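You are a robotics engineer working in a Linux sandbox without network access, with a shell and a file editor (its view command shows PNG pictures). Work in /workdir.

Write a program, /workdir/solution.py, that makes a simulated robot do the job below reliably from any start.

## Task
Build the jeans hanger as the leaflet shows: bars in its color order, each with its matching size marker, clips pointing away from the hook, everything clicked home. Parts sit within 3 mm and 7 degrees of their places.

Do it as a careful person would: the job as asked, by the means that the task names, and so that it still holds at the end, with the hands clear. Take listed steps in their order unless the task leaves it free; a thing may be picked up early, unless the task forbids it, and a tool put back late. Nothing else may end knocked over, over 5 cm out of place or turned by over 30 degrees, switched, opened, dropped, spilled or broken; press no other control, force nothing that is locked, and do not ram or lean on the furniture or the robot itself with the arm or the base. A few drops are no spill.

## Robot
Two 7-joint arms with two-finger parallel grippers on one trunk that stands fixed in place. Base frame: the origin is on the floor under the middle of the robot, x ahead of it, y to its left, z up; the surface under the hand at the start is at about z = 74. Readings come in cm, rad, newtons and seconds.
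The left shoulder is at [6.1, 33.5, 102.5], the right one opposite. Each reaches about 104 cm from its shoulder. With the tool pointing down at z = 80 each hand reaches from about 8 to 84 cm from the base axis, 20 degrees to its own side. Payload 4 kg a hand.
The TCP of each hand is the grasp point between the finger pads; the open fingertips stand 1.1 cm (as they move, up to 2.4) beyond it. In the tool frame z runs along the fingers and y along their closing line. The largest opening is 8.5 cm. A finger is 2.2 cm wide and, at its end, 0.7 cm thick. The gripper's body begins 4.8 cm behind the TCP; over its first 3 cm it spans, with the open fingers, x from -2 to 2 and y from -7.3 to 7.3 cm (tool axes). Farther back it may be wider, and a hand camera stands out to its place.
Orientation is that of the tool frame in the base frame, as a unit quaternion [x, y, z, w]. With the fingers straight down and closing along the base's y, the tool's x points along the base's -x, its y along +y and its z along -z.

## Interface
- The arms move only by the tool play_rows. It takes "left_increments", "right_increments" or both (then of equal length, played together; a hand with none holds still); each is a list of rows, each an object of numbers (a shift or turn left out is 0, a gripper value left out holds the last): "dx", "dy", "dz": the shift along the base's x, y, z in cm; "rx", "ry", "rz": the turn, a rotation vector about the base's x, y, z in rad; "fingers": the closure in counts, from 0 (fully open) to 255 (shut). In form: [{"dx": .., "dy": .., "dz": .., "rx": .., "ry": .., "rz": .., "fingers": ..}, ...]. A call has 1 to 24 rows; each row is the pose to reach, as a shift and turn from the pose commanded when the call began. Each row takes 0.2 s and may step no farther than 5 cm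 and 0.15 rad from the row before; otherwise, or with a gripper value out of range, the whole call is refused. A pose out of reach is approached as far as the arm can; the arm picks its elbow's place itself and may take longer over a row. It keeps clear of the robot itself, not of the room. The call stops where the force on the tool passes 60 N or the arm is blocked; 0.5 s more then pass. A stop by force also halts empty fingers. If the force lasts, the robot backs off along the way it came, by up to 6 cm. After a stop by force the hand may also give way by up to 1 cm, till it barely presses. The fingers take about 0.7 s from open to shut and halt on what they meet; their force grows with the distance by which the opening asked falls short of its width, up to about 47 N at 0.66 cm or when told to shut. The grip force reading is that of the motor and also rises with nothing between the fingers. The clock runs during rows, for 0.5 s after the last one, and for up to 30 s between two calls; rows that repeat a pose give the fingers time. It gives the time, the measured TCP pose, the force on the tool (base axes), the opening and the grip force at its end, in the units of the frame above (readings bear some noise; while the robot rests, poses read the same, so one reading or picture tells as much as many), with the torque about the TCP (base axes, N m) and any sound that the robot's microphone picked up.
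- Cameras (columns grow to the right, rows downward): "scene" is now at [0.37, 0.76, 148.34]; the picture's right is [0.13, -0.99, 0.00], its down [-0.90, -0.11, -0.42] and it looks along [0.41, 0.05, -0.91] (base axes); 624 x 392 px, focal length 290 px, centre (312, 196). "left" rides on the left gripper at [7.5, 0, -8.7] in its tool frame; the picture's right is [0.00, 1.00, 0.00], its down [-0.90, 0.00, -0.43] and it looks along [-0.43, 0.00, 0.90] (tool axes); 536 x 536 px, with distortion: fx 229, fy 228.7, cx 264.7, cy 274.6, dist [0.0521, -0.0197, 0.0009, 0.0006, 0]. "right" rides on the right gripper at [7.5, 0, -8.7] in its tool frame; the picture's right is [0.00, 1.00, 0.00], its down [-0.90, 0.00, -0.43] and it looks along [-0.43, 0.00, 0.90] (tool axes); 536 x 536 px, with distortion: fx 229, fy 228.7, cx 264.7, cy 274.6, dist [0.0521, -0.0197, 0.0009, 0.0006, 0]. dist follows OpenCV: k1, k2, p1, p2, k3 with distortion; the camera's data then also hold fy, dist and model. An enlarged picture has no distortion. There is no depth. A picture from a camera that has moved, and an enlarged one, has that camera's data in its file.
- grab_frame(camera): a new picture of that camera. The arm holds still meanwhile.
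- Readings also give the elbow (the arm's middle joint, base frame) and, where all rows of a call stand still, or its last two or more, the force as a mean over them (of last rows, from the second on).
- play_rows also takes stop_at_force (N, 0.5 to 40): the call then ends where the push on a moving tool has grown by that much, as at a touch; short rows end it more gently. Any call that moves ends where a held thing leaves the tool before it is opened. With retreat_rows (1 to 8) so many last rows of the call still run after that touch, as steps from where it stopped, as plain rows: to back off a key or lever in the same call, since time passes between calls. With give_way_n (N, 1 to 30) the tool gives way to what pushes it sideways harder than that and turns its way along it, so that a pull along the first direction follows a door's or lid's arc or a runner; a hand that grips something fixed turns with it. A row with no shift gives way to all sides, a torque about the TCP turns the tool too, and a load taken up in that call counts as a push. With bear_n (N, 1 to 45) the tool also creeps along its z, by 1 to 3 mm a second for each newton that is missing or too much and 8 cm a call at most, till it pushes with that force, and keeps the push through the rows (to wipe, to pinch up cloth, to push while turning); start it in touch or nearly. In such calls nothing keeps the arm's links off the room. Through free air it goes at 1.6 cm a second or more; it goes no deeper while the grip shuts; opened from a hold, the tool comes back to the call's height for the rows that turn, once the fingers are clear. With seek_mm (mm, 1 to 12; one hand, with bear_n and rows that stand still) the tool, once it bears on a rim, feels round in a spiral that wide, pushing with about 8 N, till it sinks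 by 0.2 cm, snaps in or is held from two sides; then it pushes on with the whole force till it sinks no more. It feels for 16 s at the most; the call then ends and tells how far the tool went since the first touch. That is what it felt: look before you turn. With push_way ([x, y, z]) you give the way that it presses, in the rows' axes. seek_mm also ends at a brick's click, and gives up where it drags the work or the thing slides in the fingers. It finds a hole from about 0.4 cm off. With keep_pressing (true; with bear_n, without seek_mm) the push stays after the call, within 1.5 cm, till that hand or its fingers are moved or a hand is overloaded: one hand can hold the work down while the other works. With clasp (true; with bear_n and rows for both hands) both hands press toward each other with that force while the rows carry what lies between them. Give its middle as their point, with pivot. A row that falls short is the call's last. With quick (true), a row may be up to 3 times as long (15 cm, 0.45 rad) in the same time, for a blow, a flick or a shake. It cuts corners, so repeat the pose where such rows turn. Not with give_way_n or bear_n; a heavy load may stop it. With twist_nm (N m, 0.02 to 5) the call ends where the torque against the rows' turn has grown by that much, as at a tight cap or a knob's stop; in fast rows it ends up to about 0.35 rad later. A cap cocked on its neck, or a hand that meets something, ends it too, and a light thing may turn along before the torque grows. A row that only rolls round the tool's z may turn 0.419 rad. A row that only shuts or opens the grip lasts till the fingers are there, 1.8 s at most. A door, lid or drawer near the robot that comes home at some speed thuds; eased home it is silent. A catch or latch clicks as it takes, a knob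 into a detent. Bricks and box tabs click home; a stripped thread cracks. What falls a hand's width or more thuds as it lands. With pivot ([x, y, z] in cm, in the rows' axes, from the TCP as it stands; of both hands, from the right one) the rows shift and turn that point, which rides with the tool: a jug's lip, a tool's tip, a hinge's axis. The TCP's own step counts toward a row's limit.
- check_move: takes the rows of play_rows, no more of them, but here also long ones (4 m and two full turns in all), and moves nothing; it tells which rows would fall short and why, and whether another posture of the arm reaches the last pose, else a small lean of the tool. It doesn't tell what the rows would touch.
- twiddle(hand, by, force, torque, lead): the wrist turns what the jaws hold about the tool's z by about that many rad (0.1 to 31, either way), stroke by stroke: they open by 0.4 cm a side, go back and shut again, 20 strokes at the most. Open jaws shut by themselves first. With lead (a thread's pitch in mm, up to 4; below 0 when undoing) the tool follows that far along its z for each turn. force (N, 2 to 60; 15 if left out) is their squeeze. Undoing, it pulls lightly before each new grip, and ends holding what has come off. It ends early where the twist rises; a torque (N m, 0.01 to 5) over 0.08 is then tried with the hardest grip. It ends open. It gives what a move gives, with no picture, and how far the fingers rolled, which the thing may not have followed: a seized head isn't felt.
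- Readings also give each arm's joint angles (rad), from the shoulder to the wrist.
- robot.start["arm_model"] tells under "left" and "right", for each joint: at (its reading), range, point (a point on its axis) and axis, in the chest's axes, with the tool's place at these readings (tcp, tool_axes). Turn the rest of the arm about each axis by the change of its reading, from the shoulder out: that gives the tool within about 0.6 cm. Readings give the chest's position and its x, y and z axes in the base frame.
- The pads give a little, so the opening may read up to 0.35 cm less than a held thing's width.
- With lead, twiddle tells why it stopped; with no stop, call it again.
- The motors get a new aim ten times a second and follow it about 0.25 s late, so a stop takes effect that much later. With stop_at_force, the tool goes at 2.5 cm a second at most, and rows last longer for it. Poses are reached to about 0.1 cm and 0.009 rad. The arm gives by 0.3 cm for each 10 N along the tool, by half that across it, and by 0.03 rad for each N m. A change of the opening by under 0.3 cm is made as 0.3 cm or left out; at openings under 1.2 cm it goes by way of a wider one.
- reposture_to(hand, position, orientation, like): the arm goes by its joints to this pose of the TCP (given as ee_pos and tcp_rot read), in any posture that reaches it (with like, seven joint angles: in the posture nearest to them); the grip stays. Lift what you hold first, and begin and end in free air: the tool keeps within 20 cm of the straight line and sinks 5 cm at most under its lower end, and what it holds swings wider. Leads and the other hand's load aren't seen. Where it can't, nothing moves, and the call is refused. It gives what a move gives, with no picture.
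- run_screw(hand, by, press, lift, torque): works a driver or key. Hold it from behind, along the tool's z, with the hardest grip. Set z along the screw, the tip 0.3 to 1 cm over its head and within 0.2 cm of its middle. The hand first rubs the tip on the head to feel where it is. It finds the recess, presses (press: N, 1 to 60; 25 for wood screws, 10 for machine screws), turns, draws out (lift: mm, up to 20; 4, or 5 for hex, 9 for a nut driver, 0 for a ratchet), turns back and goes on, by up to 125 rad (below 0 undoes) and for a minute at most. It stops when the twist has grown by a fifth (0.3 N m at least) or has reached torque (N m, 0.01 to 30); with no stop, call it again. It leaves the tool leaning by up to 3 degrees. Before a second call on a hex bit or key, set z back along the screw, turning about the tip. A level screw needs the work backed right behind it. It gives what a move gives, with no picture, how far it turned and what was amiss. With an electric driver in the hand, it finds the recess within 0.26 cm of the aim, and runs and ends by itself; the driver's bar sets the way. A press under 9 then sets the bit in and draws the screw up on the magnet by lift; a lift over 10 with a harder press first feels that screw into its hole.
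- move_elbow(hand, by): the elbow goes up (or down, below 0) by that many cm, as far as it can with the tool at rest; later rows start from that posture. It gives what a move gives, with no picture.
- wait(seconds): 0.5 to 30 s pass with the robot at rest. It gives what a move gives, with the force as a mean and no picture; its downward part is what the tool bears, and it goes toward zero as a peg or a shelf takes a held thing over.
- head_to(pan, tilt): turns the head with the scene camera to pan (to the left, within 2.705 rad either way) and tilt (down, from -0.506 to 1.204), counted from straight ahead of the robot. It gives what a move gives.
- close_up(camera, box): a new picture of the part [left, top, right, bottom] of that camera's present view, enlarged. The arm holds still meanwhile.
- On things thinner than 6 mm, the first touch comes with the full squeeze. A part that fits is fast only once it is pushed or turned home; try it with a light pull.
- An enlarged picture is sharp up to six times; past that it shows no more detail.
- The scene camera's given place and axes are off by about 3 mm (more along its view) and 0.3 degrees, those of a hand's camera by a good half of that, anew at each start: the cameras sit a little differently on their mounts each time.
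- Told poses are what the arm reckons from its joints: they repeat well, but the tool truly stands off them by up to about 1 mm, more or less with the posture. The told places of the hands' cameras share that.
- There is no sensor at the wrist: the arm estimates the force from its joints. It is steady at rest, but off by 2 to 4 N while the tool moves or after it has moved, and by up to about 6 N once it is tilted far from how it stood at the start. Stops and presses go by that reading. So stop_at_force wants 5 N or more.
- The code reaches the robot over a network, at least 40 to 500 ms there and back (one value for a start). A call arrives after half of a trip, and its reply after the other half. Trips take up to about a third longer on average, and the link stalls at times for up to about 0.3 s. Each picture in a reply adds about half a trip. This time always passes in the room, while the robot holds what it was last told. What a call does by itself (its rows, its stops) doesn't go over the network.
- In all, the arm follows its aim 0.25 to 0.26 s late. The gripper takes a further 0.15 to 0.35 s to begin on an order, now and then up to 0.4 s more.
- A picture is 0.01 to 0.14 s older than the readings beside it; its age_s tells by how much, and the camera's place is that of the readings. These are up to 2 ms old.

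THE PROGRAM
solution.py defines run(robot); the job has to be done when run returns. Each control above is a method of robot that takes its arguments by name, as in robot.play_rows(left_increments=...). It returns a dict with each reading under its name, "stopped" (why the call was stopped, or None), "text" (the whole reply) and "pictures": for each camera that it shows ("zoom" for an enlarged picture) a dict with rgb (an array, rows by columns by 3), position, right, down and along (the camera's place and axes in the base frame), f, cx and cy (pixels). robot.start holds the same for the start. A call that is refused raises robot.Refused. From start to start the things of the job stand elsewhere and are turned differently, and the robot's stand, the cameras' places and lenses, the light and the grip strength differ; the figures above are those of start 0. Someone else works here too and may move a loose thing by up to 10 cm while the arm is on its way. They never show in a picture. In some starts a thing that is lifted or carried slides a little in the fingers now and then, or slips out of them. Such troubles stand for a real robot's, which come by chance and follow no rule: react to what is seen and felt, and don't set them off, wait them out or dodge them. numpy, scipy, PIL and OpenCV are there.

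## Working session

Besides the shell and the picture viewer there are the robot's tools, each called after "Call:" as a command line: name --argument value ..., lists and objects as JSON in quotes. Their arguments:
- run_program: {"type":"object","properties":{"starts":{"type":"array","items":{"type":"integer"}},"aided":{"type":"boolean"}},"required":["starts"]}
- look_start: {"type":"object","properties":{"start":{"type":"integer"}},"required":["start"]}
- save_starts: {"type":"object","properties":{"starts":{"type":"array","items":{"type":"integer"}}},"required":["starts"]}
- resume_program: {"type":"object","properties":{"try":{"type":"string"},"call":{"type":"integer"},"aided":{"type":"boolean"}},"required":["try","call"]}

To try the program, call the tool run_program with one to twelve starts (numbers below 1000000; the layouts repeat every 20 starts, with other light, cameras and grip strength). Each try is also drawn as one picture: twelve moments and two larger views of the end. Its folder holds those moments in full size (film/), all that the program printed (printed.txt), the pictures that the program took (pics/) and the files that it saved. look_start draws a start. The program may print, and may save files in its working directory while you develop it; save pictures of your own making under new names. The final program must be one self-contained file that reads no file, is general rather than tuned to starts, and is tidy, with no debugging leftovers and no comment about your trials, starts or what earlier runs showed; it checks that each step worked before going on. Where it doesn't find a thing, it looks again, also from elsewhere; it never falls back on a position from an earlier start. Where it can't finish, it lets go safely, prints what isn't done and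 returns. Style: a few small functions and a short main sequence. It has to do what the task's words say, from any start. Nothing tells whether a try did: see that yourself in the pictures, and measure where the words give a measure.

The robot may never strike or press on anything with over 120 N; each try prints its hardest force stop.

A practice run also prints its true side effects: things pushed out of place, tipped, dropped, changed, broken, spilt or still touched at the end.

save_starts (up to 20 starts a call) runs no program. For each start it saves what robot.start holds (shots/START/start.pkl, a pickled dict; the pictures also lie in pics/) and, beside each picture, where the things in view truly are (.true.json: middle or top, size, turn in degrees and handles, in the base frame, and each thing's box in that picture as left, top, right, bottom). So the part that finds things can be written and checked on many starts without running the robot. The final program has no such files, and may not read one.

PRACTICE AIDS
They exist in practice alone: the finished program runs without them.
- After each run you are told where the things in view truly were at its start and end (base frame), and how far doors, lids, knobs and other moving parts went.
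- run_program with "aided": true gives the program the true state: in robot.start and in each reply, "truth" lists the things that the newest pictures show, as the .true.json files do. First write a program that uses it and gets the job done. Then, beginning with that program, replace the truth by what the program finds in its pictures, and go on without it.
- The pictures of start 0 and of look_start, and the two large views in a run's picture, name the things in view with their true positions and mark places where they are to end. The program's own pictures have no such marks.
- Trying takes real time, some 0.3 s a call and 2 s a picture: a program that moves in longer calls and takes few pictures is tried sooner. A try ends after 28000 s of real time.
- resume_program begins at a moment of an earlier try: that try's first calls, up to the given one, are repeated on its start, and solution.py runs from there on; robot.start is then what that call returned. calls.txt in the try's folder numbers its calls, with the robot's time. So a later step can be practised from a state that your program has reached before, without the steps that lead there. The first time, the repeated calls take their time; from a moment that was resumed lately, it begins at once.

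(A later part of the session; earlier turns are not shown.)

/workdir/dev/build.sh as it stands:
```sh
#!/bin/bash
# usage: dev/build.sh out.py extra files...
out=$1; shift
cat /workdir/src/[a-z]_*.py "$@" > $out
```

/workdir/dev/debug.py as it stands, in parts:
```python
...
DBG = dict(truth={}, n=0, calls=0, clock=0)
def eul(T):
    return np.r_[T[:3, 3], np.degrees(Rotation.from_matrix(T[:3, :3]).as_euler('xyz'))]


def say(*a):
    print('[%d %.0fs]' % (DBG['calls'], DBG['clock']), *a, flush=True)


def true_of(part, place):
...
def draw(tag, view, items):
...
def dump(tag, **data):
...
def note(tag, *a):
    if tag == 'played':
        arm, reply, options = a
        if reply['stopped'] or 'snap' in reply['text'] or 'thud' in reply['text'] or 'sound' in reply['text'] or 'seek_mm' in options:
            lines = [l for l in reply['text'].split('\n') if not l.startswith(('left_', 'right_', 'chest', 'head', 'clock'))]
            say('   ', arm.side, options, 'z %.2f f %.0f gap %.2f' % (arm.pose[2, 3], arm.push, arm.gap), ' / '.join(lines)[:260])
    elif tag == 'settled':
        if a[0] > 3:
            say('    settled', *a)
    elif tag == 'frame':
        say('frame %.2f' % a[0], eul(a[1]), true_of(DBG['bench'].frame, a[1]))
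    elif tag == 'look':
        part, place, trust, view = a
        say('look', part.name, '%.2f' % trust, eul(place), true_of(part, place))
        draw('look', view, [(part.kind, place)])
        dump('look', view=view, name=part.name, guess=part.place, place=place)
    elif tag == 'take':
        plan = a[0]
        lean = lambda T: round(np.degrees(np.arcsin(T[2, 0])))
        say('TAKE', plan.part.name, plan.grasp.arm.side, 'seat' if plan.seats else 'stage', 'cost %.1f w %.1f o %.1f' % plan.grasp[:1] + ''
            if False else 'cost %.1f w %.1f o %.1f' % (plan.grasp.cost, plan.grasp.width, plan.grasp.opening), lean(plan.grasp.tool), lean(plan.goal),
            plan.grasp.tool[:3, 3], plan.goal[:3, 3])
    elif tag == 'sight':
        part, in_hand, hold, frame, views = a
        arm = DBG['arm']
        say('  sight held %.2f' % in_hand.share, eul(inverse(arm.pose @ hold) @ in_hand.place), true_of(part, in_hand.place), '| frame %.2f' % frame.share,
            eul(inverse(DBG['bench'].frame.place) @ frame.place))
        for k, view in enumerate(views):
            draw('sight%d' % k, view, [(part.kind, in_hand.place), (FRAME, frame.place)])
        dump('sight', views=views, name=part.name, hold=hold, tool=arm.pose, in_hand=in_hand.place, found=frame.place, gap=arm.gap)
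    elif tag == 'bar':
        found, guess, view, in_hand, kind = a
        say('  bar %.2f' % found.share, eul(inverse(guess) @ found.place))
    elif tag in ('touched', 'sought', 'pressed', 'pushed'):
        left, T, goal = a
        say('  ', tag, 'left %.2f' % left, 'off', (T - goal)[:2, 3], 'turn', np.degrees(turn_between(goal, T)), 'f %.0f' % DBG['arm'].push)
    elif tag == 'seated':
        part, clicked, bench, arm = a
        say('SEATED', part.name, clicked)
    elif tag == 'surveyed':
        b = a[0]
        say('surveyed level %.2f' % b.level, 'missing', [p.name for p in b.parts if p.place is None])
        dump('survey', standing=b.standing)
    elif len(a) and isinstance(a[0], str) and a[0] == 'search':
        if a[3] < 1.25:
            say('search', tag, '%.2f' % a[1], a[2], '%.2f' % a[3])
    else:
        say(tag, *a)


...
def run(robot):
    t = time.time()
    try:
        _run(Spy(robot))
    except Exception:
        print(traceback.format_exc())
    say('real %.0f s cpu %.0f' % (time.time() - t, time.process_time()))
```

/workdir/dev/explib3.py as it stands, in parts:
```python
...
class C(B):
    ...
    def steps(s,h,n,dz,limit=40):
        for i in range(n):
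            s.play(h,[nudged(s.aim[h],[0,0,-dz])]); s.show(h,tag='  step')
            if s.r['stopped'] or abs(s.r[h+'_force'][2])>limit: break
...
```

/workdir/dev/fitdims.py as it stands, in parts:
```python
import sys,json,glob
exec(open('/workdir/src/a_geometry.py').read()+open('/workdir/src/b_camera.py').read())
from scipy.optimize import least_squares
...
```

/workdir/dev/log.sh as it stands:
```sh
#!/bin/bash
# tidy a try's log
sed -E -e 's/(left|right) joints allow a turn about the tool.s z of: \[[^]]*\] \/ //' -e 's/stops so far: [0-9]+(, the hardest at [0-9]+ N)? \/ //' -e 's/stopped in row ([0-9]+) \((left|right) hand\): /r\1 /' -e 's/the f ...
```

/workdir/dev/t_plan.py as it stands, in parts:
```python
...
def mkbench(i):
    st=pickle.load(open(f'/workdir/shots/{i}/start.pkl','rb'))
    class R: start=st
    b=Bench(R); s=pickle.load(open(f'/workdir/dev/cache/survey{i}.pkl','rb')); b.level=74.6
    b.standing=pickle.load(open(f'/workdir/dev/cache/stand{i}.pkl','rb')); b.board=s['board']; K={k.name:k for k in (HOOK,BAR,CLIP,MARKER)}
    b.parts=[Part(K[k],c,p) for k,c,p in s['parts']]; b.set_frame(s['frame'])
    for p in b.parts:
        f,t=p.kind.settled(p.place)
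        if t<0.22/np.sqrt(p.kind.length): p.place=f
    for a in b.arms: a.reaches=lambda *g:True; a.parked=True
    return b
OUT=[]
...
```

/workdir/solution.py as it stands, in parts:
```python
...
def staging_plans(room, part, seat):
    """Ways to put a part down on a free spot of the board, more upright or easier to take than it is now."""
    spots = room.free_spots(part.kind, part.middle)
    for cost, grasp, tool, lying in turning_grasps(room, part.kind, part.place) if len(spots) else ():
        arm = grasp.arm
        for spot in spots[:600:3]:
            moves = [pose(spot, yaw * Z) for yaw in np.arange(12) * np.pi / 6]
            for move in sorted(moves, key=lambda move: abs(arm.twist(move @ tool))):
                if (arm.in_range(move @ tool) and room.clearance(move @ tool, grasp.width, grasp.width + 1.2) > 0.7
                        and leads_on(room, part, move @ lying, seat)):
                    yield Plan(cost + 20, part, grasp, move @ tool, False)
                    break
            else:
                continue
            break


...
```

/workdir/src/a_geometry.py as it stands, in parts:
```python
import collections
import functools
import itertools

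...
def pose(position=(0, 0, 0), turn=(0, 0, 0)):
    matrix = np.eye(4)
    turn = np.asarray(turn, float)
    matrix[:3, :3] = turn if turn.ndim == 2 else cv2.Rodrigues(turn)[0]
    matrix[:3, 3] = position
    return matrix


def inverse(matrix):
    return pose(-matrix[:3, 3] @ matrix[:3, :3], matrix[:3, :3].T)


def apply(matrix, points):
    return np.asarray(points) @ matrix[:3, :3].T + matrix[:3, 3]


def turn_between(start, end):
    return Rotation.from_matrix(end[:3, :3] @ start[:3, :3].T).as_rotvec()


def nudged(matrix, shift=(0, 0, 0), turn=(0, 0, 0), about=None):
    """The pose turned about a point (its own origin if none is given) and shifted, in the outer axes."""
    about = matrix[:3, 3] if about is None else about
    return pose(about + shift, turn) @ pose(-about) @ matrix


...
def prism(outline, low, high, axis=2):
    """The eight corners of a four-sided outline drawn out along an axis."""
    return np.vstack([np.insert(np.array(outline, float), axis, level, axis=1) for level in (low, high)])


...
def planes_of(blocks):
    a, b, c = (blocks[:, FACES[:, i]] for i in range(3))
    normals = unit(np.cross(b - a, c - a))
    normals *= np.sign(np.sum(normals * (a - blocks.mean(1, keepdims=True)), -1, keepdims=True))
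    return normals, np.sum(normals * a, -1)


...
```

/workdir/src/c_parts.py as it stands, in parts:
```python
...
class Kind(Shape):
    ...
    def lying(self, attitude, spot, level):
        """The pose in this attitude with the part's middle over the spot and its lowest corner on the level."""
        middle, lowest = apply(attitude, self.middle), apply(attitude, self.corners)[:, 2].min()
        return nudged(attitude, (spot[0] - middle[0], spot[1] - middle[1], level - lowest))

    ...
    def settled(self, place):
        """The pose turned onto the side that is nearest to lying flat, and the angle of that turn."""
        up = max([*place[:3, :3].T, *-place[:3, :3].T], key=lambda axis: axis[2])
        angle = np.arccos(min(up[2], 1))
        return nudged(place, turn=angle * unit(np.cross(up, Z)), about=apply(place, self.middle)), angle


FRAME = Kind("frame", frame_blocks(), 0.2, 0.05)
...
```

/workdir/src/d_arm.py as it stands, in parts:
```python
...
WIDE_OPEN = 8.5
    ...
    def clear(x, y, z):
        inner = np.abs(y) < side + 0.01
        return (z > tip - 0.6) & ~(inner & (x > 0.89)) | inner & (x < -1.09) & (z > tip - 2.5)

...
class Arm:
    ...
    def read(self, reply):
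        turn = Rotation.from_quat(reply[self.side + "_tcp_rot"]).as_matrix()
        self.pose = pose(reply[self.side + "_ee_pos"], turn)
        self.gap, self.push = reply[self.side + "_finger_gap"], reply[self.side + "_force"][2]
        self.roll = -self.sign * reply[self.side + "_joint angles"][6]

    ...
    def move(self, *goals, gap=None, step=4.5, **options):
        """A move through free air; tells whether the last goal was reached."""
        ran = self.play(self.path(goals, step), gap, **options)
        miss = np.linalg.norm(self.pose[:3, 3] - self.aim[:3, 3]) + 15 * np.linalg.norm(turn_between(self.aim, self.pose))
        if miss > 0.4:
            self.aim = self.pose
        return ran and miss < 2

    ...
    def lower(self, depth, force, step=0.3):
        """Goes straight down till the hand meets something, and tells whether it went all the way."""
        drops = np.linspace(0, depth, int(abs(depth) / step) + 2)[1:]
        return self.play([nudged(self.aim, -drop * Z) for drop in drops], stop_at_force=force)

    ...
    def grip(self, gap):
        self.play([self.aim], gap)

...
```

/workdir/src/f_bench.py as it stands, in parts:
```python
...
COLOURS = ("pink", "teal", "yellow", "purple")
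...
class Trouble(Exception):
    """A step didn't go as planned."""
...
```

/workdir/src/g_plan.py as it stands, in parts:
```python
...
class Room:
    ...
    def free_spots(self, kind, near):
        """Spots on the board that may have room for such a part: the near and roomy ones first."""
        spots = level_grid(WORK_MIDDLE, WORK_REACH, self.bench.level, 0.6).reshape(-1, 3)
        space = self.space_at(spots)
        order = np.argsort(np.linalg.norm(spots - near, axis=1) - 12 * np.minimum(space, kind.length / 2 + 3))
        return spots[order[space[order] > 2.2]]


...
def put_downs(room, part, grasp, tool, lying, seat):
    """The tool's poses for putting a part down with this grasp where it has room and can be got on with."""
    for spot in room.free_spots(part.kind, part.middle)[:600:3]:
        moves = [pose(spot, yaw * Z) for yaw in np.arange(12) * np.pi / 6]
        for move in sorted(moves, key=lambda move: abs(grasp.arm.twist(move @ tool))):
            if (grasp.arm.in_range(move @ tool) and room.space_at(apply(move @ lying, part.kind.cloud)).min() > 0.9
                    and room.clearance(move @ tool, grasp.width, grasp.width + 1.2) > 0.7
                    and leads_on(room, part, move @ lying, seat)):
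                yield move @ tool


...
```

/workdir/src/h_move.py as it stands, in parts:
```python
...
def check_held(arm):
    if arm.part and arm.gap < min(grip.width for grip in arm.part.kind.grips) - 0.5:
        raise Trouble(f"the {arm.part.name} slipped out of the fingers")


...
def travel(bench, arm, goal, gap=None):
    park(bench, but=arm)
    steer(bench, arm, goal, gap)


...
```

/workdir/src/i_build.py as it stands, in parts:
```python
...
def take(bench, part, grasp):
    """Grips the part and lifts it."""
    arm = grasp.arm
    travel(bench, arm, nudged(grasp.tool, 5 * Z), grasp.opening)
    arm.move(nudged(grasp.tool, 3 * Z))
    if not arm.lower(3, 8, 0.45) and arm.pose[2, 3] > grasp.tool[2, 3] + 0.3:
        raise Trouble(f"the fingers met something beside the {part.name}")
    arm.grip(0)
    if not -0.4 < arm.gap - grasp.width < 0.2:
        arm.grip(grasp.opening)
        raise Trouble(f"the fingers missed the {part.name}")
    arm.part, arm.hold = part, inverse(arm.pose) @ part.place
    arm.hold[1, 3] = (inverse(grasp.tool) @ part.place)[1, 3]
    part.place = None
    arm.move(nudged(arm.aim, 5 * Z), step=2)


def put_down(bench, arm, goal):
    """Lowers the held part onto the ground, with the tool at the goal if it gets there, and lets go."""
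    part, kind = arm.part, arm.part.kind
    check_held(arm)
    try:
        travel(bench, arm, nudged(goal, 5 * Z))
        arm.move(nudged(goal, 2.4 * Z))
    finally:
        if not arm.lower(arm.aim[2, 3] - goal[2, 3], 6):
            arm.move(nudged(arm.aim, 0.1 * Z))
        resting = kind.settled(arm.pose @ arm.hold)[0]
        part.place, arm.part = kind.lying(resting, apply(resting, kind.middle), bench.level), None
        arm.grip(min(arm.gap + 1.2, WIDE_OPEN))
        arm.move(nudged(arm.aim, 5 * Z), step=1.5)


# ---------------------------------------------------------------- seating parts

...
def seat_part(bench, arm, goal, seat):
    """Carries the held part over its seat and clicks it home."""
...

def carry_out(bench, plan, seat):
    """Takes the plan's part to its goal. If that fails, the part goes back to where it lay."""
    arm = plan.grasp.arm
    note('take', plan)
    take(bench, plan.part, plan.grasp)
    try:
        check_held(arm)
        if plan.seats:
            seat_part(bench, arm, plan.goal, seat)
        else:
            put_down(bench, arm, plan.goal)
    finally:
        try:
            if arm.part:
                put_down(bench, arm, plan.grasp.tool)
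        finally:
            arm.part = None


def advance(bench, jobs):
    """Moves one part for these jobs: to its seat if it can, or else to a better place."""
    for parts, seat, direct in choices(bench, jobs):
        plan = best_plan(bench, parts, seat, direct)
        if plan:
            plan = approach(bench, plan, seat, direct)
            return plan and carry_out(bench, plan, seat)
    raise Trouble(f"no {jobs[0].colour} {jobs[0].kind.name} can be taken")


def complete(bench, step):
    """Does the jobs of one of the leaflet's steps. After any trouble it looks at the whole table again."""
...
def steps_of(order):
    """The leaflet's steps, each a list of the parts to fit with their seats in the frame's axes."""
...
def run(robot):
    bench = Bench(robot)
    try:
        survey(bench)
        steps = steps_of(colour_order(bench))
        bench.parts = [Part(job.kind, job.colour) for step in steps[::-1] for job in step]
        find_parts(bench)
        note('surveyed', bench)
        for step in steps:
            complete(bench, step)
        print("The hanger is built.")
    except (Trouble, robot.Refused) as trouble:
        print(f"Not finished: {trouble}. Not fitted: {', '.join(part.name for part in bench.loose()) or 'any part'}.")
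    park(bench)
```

```bash
cd /workdir; python3 - <<'EOF'
p='src/i_build.py'; s=open(p).read()
s=s.replace("for step in steps[::-1] for job in step","for step in steps[1:] + steps[:1] for job in step")
a=s.index('def put_down'); b=s.index('# ---------------------------------------------------------------- seating parts')
s=s[:a]+'''def let_go(bench, arm, height):
    """Lowers the held part till it rests or the TCP is at this height, opens the fingers and rises."""
    part, kind = arm.part, arm.part.kind
    if not arm.lower(arm.aim[2, 3] - height, 6):
        arm.move(nudged(arm.aim, 0.1 * Z))
    resting = kind.settled(arm.pose @ arm.hold)[0]
    part.place, arm.part = kind.lying(resting, apply(resting, kind.middle), bench.level), None
    arm.grip(min(arm.gap + 1.2, WIDE_OPEN))
    arm.move(nudged(arm.aim, 5 * Z), step=1.5)


def put_down(bench, arm, goal):
    travel(bench, arm, nudged(goal, 5 * Z))
    arm.move(nudged(goal, 2.4 * Z))
    check_held(arm)
    let_go(bench, arm, goal[2, 3])


'''+s[b:]
a=s.index('def carry_out'); b=s.index('def advance')
s=s[:a]+'''def carry_out(bench, plan, seat):
    """Takes the plan's part to its goal. If that fails, the part is put back where it lay, or else where it is."""
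    arm = plan.grasp.arm
    note('take', plan)
    take(bench, plan.part, plan.grasp)
    try:
        if plan.seats:
            seat_part(bench, arm, plan.goal, seat)
        else:
            put_down(bench, arm, plan.goal)
    finally:
        if arm.part:
            with contextlib.suppress(Trouble):
                put_down(bench, arm, plan.grasp.tool)
        if arm.part:
            let_go(bench, arm, plan.grasp.tool[2, 3])


'''+s[b:]
s=s.replace('''    arm.move(nudged(arm.aim, 5 * Z), step=2)

''','''    arm.move(nudged(arm.aim, 5 * Z), step=2)
    check_held(arm)

''')
open(p,'w').write(s)
p='src/h_move.py'; s=open(p).read()
s=s.replace('''        raise Trouble(f"the {arm.part.name} slipped out of the fingers")''','''        name, arm.part = arm.part.name, None
        raise Trouble(f"the {name} slipped out of the fingers")''')
open(p,'w').write(s)
p='src/a_geometry.py'; s=open(p).read()
s=s.replace("import collections\n","import collections\nimport contextlib\n")
open(p,'w').write(s)

p='dev/debug.py'; s=open(p).read()
a=s.index("    elif tag == 'take':"); b=s.index("    elif tag == 'surveyed':")
s=s[:a]+'''    elif tag == 'take':
        plan = a[0]
        lean = lambda T: round(np.degrees(np.arcsin(T[2, 0])))
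        say('TAKE', plan.part.name, plan.grasp.arm.side, 'seat' if plan.seats else 'stage',
            'cost %.1f w %.1f o %.1f' % (plan.grasp.cost, plan.grasp.width, plan.grasp.opening), lean(plan.grasp.tool), lean(plan.goal),
            plan.grasp.tool[:3, 3], plan.goal[:3, 3])
    elif tag == 'held':
        arm, found, views = a
        say('  held', arm.part.kind.name, '%.2f' % found.share, eul(inverse(arm.pose @ arm.hold) @ found.place), true_of(arm.part, found.place), 'gap %.2f' % arm.gap)
        draw('held', views[0], [(arm.part.kind, found.place)])
        dump('held', views=views, name=arm.part.name, hold=arm.hold, tool=arm.pose, in_hand=found.place, gap=arm.gap)
    elif tag == 'sight':
        arm, frame, views = a
        say('  sight %.2f' % frame.share, eul(inverse(DBG['bench'].frame.place) @ frame.place))
        if frame.share < 0.8:
            draw('sight', views[0], [(FRAME, frame.place)])
            dump('sight', views=views, name=arm.part.name, hold=arm.hold, tool=arm.pose, found=frame.place, gap=arm.gap)
    elif tag == 'bar':
        found, guess = a
        say('  bar %.2f' % found.share, eul(inverse(guess) @ found.place))
    elif tag == 'height':
        arm, goal = a
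        line = ('  height', arm.part.kind.name, '%.2f' % (arm.pose - goal)[2, 3], 'off', str((inverse(goal) @ arm.pose)[:2, 3]), 'turn', str(np.degrees(turn_between(goal, arm.pose))), 'f %.0f' % arm.push)
        if DBG.get('line') != line:
            say(*line)
        DBG['line'] = line
    elif tag == 'pushing':
        say('  pushing z %.2f f %.0f' % (a[0].pose[2, 3], a[0].push), a[0].clicked)
    elif tag == 'seated':
        say('SEATED', a[0].name, a[1].clicked)
'''+s[b:]
s=s.replace("""lines = [l for l in reply['text'].split('\\n') if not l.startswith(('left_', 'right_', 'chest', 'head', 'clock'))]""","""lines = [l[:90] for l in reply['text'].split('\\n') if not l.startswith(('left_', 'right_', 'chest', 'head', 'clock', 'stops so', 'left joints', 'right joints'))]""")
s=s.replace("'thud' in reply['text'] or 'sound' in reply['text']","'heard' in reply['text']")
s=s.replace('''def say(*a):
    print('[%d %.0fs]' % (DBG['calls'], DBG['clock']), *a, flush=True)
''','''LOGFILE, _print = open('log.txt', 'w'), print


def say(*a):
    _print('[%d %.0fs]' % (DBG['calls'], DBG['clock']), *a, flush=True, file=LOGFILE)


def print(*a):
    say(*a)
    _print('[%d]' % DBG['calls'], *a, flush=True)
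''')
s=s.replace("    say('real %.0f s","    print('real %.0f s")
open(p,'w').write(s)

p='dev/t_plan.py'; s=open(p).read()
a=s.index('OUT=[]')
s=s[:a]+'''OUT=[]
def approach(bench,plan,seat,direct): return plan
def park(bench,but=None):
    for a in bench.arms: a.parked=a is not but
def lean(T): return round(np.degrees(np.arcsin(T[2,0])))
def carry_out(bench,plan,seat):
    p=plan.part; arm=plan.grasp.arm; hold=inverse(plan.grasp.tool)@p.place
    if plan.seats:
        OUT.append(f'{arm.side[0].upper()}{p.kind.name[0]}'+(f'({plan.grasp.cost:.1f})' if plan.grasp.cost>2.2 else '')); p.seat=seat; p.place=bench.frame.place@seat
    else:
        r,t=p.kind.settled(plan.goal@hold); z0=p.place[2,2]; p.place=p.kind.lying(r,apply(r,p.kind.middle),74.6); d=p.middle-bench.frame.middle
        OUT.append(f'[{arm.side[0]}{p.kind.name[0]} {z0:.0f}>{r[2,2]:.0f} {lean(plan.grasp.tool)}/{lean(plan.goal)}'+(f' c{plan.grasp.cost:.1f}' if plan.grasp.cost>2.2 else '')+']')
def find_parts(b): raise RuntimeError('stop')
def simulate(b):
    OUT.clear()
    try:
        for st in steps_of(COLOURS): complete(b,st)
    except (Trouble,RuntimeError) as e: OUT.append('FAIL')
for i in map(int,sys.argv[1:]):
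    b=mkbench(i); t=time.time(); simulate(b)
    print(i,'%.0fs'%(time.time()-t),*OUT,flush=True)
'''
s=s.replace("b.board=s['board'];","b.board=planes_of(prism(s['board'],0,200)[None]);").replace("class R: start=st","class R: start=st; Refused=KeyError")
open(p,'w').write(s)
EOF
sed -i 's#/printed.txt#/log.txt#' dev/log.sh
export OMP_NUM_THREADS=1; (python3 dev/t_plan.py 0 1 2 3 4 5 6 7 8 9 > /tmp/a.txt 2>&1 &  python3 dev/t_plan.py 10 11 12 13 14 15 16 17 18 19 > /tmp/b.txt 2>&1; wait); cat /tmp/a.txt /tmp/b.txt | sed 's/ -\?0>1 / /g; s/-24\/58/U/g'
```

```text
0 3s Lh Lb Lb Lb Lb Rc Rc Rc [rc U] Rc [rc U] Rc [rc -12/58] Rc [rc U c4.7] Rc [rc -0>0 0/0] [rc U] Rc Rm [rm U] Rm Rm(2.7) [rm 1>1 -12/-12] Rm
1 3s Lh Lb Lb Lb Lb Rc Rc [rc U] Rc [rc U] Rc [rc U] Rc [rc U] Rc [rc U c3.1] Rc [rc 0>0 -12/-12] [rc U] Rc Lm Rm Rm Rm
2 4s Lh Lb Lb Lb Lb Rc Rc Rc [rc U] Rc [rc U] Rc [rc -0>0 0/0] [rc U] Rc [rc -0>0 -24/-24] [rc U] Rc [rc 0>0 0/0] [rc -12/58] Rc Rm Rm Lm [rm 1>1 0/-24] Rm
3 7s Rh Lb Lb Lb Lb Lc [lc -12/58] Rc [rc U] Rc [rc U] Rc [rc U] Rc [rc -12/58 c3.4] Rc [rc 0>0 0/0] [rc U] Rc [lc 0>-0 0/0] [rc U] Lc Lm Rm Rm [rm 1>1 0/0] Rm
4 2s Lh Lb Lb Lb Lb Rc Rc Rc [lc -12/58 c2.3] Rc [rc U] Rc [lc U c2.5] Rc [rc U c3.2] Rc [rc U] Rc Lm Rm(5.1) Lm [rm 1>1 -12/-12] Lm
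5 4s Lh Lb Lb Lb Lb Rc Rc [rc U] Rc [rc U] Rc [rc U] Rc [lc U c5.1] Rc [lc U c2.2] Rc [rc 0>0 0/0] [rc U] Rc Lm Lm Rm [rm U c4.6] Rm
6 3s Lh Lb Lb Lb Lb Rc Rc Rc [rm 1>1 0/0] Rc Rc [rc -0>0 0/0] [rc U] Rc [rc -0>0 -12/-24 c2.3] [rc U] Rc [lc -0>-0 0/0 c2.8] [rc -12/58] Rc Rm Rm Rm Rm
7 7s Lh Lb Lb Lb Lb Rc(2.5) [rc 1>1 0/0] Rc [rc U] Rc [rc -12/58] Rc [rc -12/58] Rc [rc 0>0 0/0] [rc U] Rc [rc -0>0 0/0] [rc U] Rc [rc -0>-0 -12/-12] [rc U] Rc Rm [rm 1>1 0/0] Rm Rm Rm
8 3s Lh Lb Lb Lb Lb Lc Lc Rc [rm 1>1 0/0] Rc [rc 1>1 0/0] Lc [lc U] Rc [rc 0>0 -12/-12] [lc U] Rc [rc 0>0 20/20] [rc -12/58] Rc Lm Rm [rm U] Rm Rm
9 5s Lh Lb Lb Lb Lb Rc Rc Rc [rc U] Rc [rc -12/58] Rc [rc -12/58 c3.4] Rc [rc 0>0 0/0] [rc U] Rc [rc -0>0 -12/-12] [rc U] Rc Rm Rm Rm Rm
10 4s Lh Lb Lb Lb Lb Rc Rc Rc [rm 1>1 0/0] [rc U] Rc [rc U] Lc [lc U] Rc [rc 0>0 -12/-12] [rc U] Rc [rc -0>0 -11/-12 c3.1] [rc U] Rc Rm Rm Rm Rm
11 4s Lh Lb Lb Lb Lb Rc [rc U] Rc [rc U] Rc [rc U] Rc [rc U] Lc [rc -12/58 c2.5] Rc [rc -0>0 20/20] [rc U] Rc [rc 0>-0 -12/-12 c2.9] [lc U] Rc Rm Rm Rm Lm
12 5s Lh Lb Lb Lb Lb Rc [rc U] Rc [rc U] Rc [lc -12/58] Rc [rc U c2.9] Rc [rc U c4.1] Rc [rc 0>-0 0/0] [rc U] Rc [rc -0>0 0/0] [rc -12/58] Rc Rm Lm Rm Rm
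13 4s Lh Lb Lb Lb Lb Rc Rc [rc U] Rc [lc U] Rc [lc U c2.4] Rc [lc U] Rc [lc -12/58] Lc [rc -0>-0 0/0] [rc U] Rc [rm 1>1 -24/-12] Lm [lm 1>1 0/-12] Lm Lm [rm 1>1 -12/-12] Rm
14 7s Lh Lb [lb 1>1 0/0 c2.7] Lb Lb Lb [rc U] Lc [rc U] Lc [rc U] Rc [rc U] Rc [rc U] Rc [rc -12/58] Rc [rc U] Rc [rc 0>0 0/0] [rc U] Rc Rm Rm [rm 0>0 0/20] [rm U] Rm Rm
15 2s Lh Lb Lb Lb Lb Rc Rc Rc Rc [rc U] Rc [rc U] Rc [rc -24/48 c2.6] Rc [rc 0>-0 0/0] [rc U] Rc Rm [rm U c3.0] Rm Rm Rm
16 5s Lh Lb Lb Lb Lb Rc Rc [rc U] Rc [rc -12/58] Rc [lc U] Lc [rc U c2.4] Lc [rc 0>0 0/0] [rc U] Rc [rc -0>-0 -12/-12] [rc U] Rc Lm Rm Rm Rm
17 3s Lh Lb Lb Lb Lb Rc Rc Rc [rm 1>1 0/0] Rc [rc U] Rc [rc U] Rc [lc U c2.7] Rc [rc -0>-0 0/-12] [rc U] Rc Lm Rm Rm Rm
18 3s Lh Lb Lb Lb Lb Rc Rc Rc [lc U] Rc [rc U] Rc [rc U] Rc [rc -0>0 20/20 c2.9] [rc U] Rc [lc -1>0 -12/58 c3.7] [rc -12/58] Rc Rm Rm Rm Rm
19 4s Rh Lb Lb Lb Lb Rc Rc Rc [lc -12/58 c3.4] Lc [rc U] Rc [rc U] Rc [rc -12/58] Rc [rc U] Rc Rm Lm Lm [rm 1>1 19/20] Rm
```

```bash
cd /workdir; python3 - <<'EOF'
p='src/g_plan.py'; s=open(p).read()
s=s.replace('''    for spot in room.free_spots(part.kind, part.middle)[:600:3]:
''','''    spots = room.free_spots(part.kind, part.middle)
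    for spot in spots[::1 + len(spots) // 250]:
''')
open(p,'w').write(s)
EOF
OMP_NUM_THREADS=1 python3 dev/t_plan.py 14 13 | sed 's/ -\?0>1 / /g; s/-24\/58/U/g'; dev/build.sh solution.py dev/debug.py; cd /tmp && python3 -c "exec(open('/workdir/solution.py').read())"
```

```text
14 6s Lh [lb 1>1 0/-12 c2.7] Lb Lb Lb Lb [rc U] Lc [rc U] Lc [rc U] Rc [rc U] Rc [rc U] Rc [rc -12/58] Rc [rc U] Rc [rc 0>0 0/0] [rc U] Rc Rm Rm [rm 0>0 0/20] [rm U] Rm Rm
13 3s Lh Lb Lb Lb Lb Rc Rc [rc U] Rc [lc U] Rc [lc U c2.4] Rc [lc U] Rc [lc -12/58] Lc [rc -0>-0 0/0] [rc U] Rc [rm 1>1 -24/-12] Lm [lm 1>1 0/-12] Lm Lm [rm 1>1 -12/-12] Rm
```

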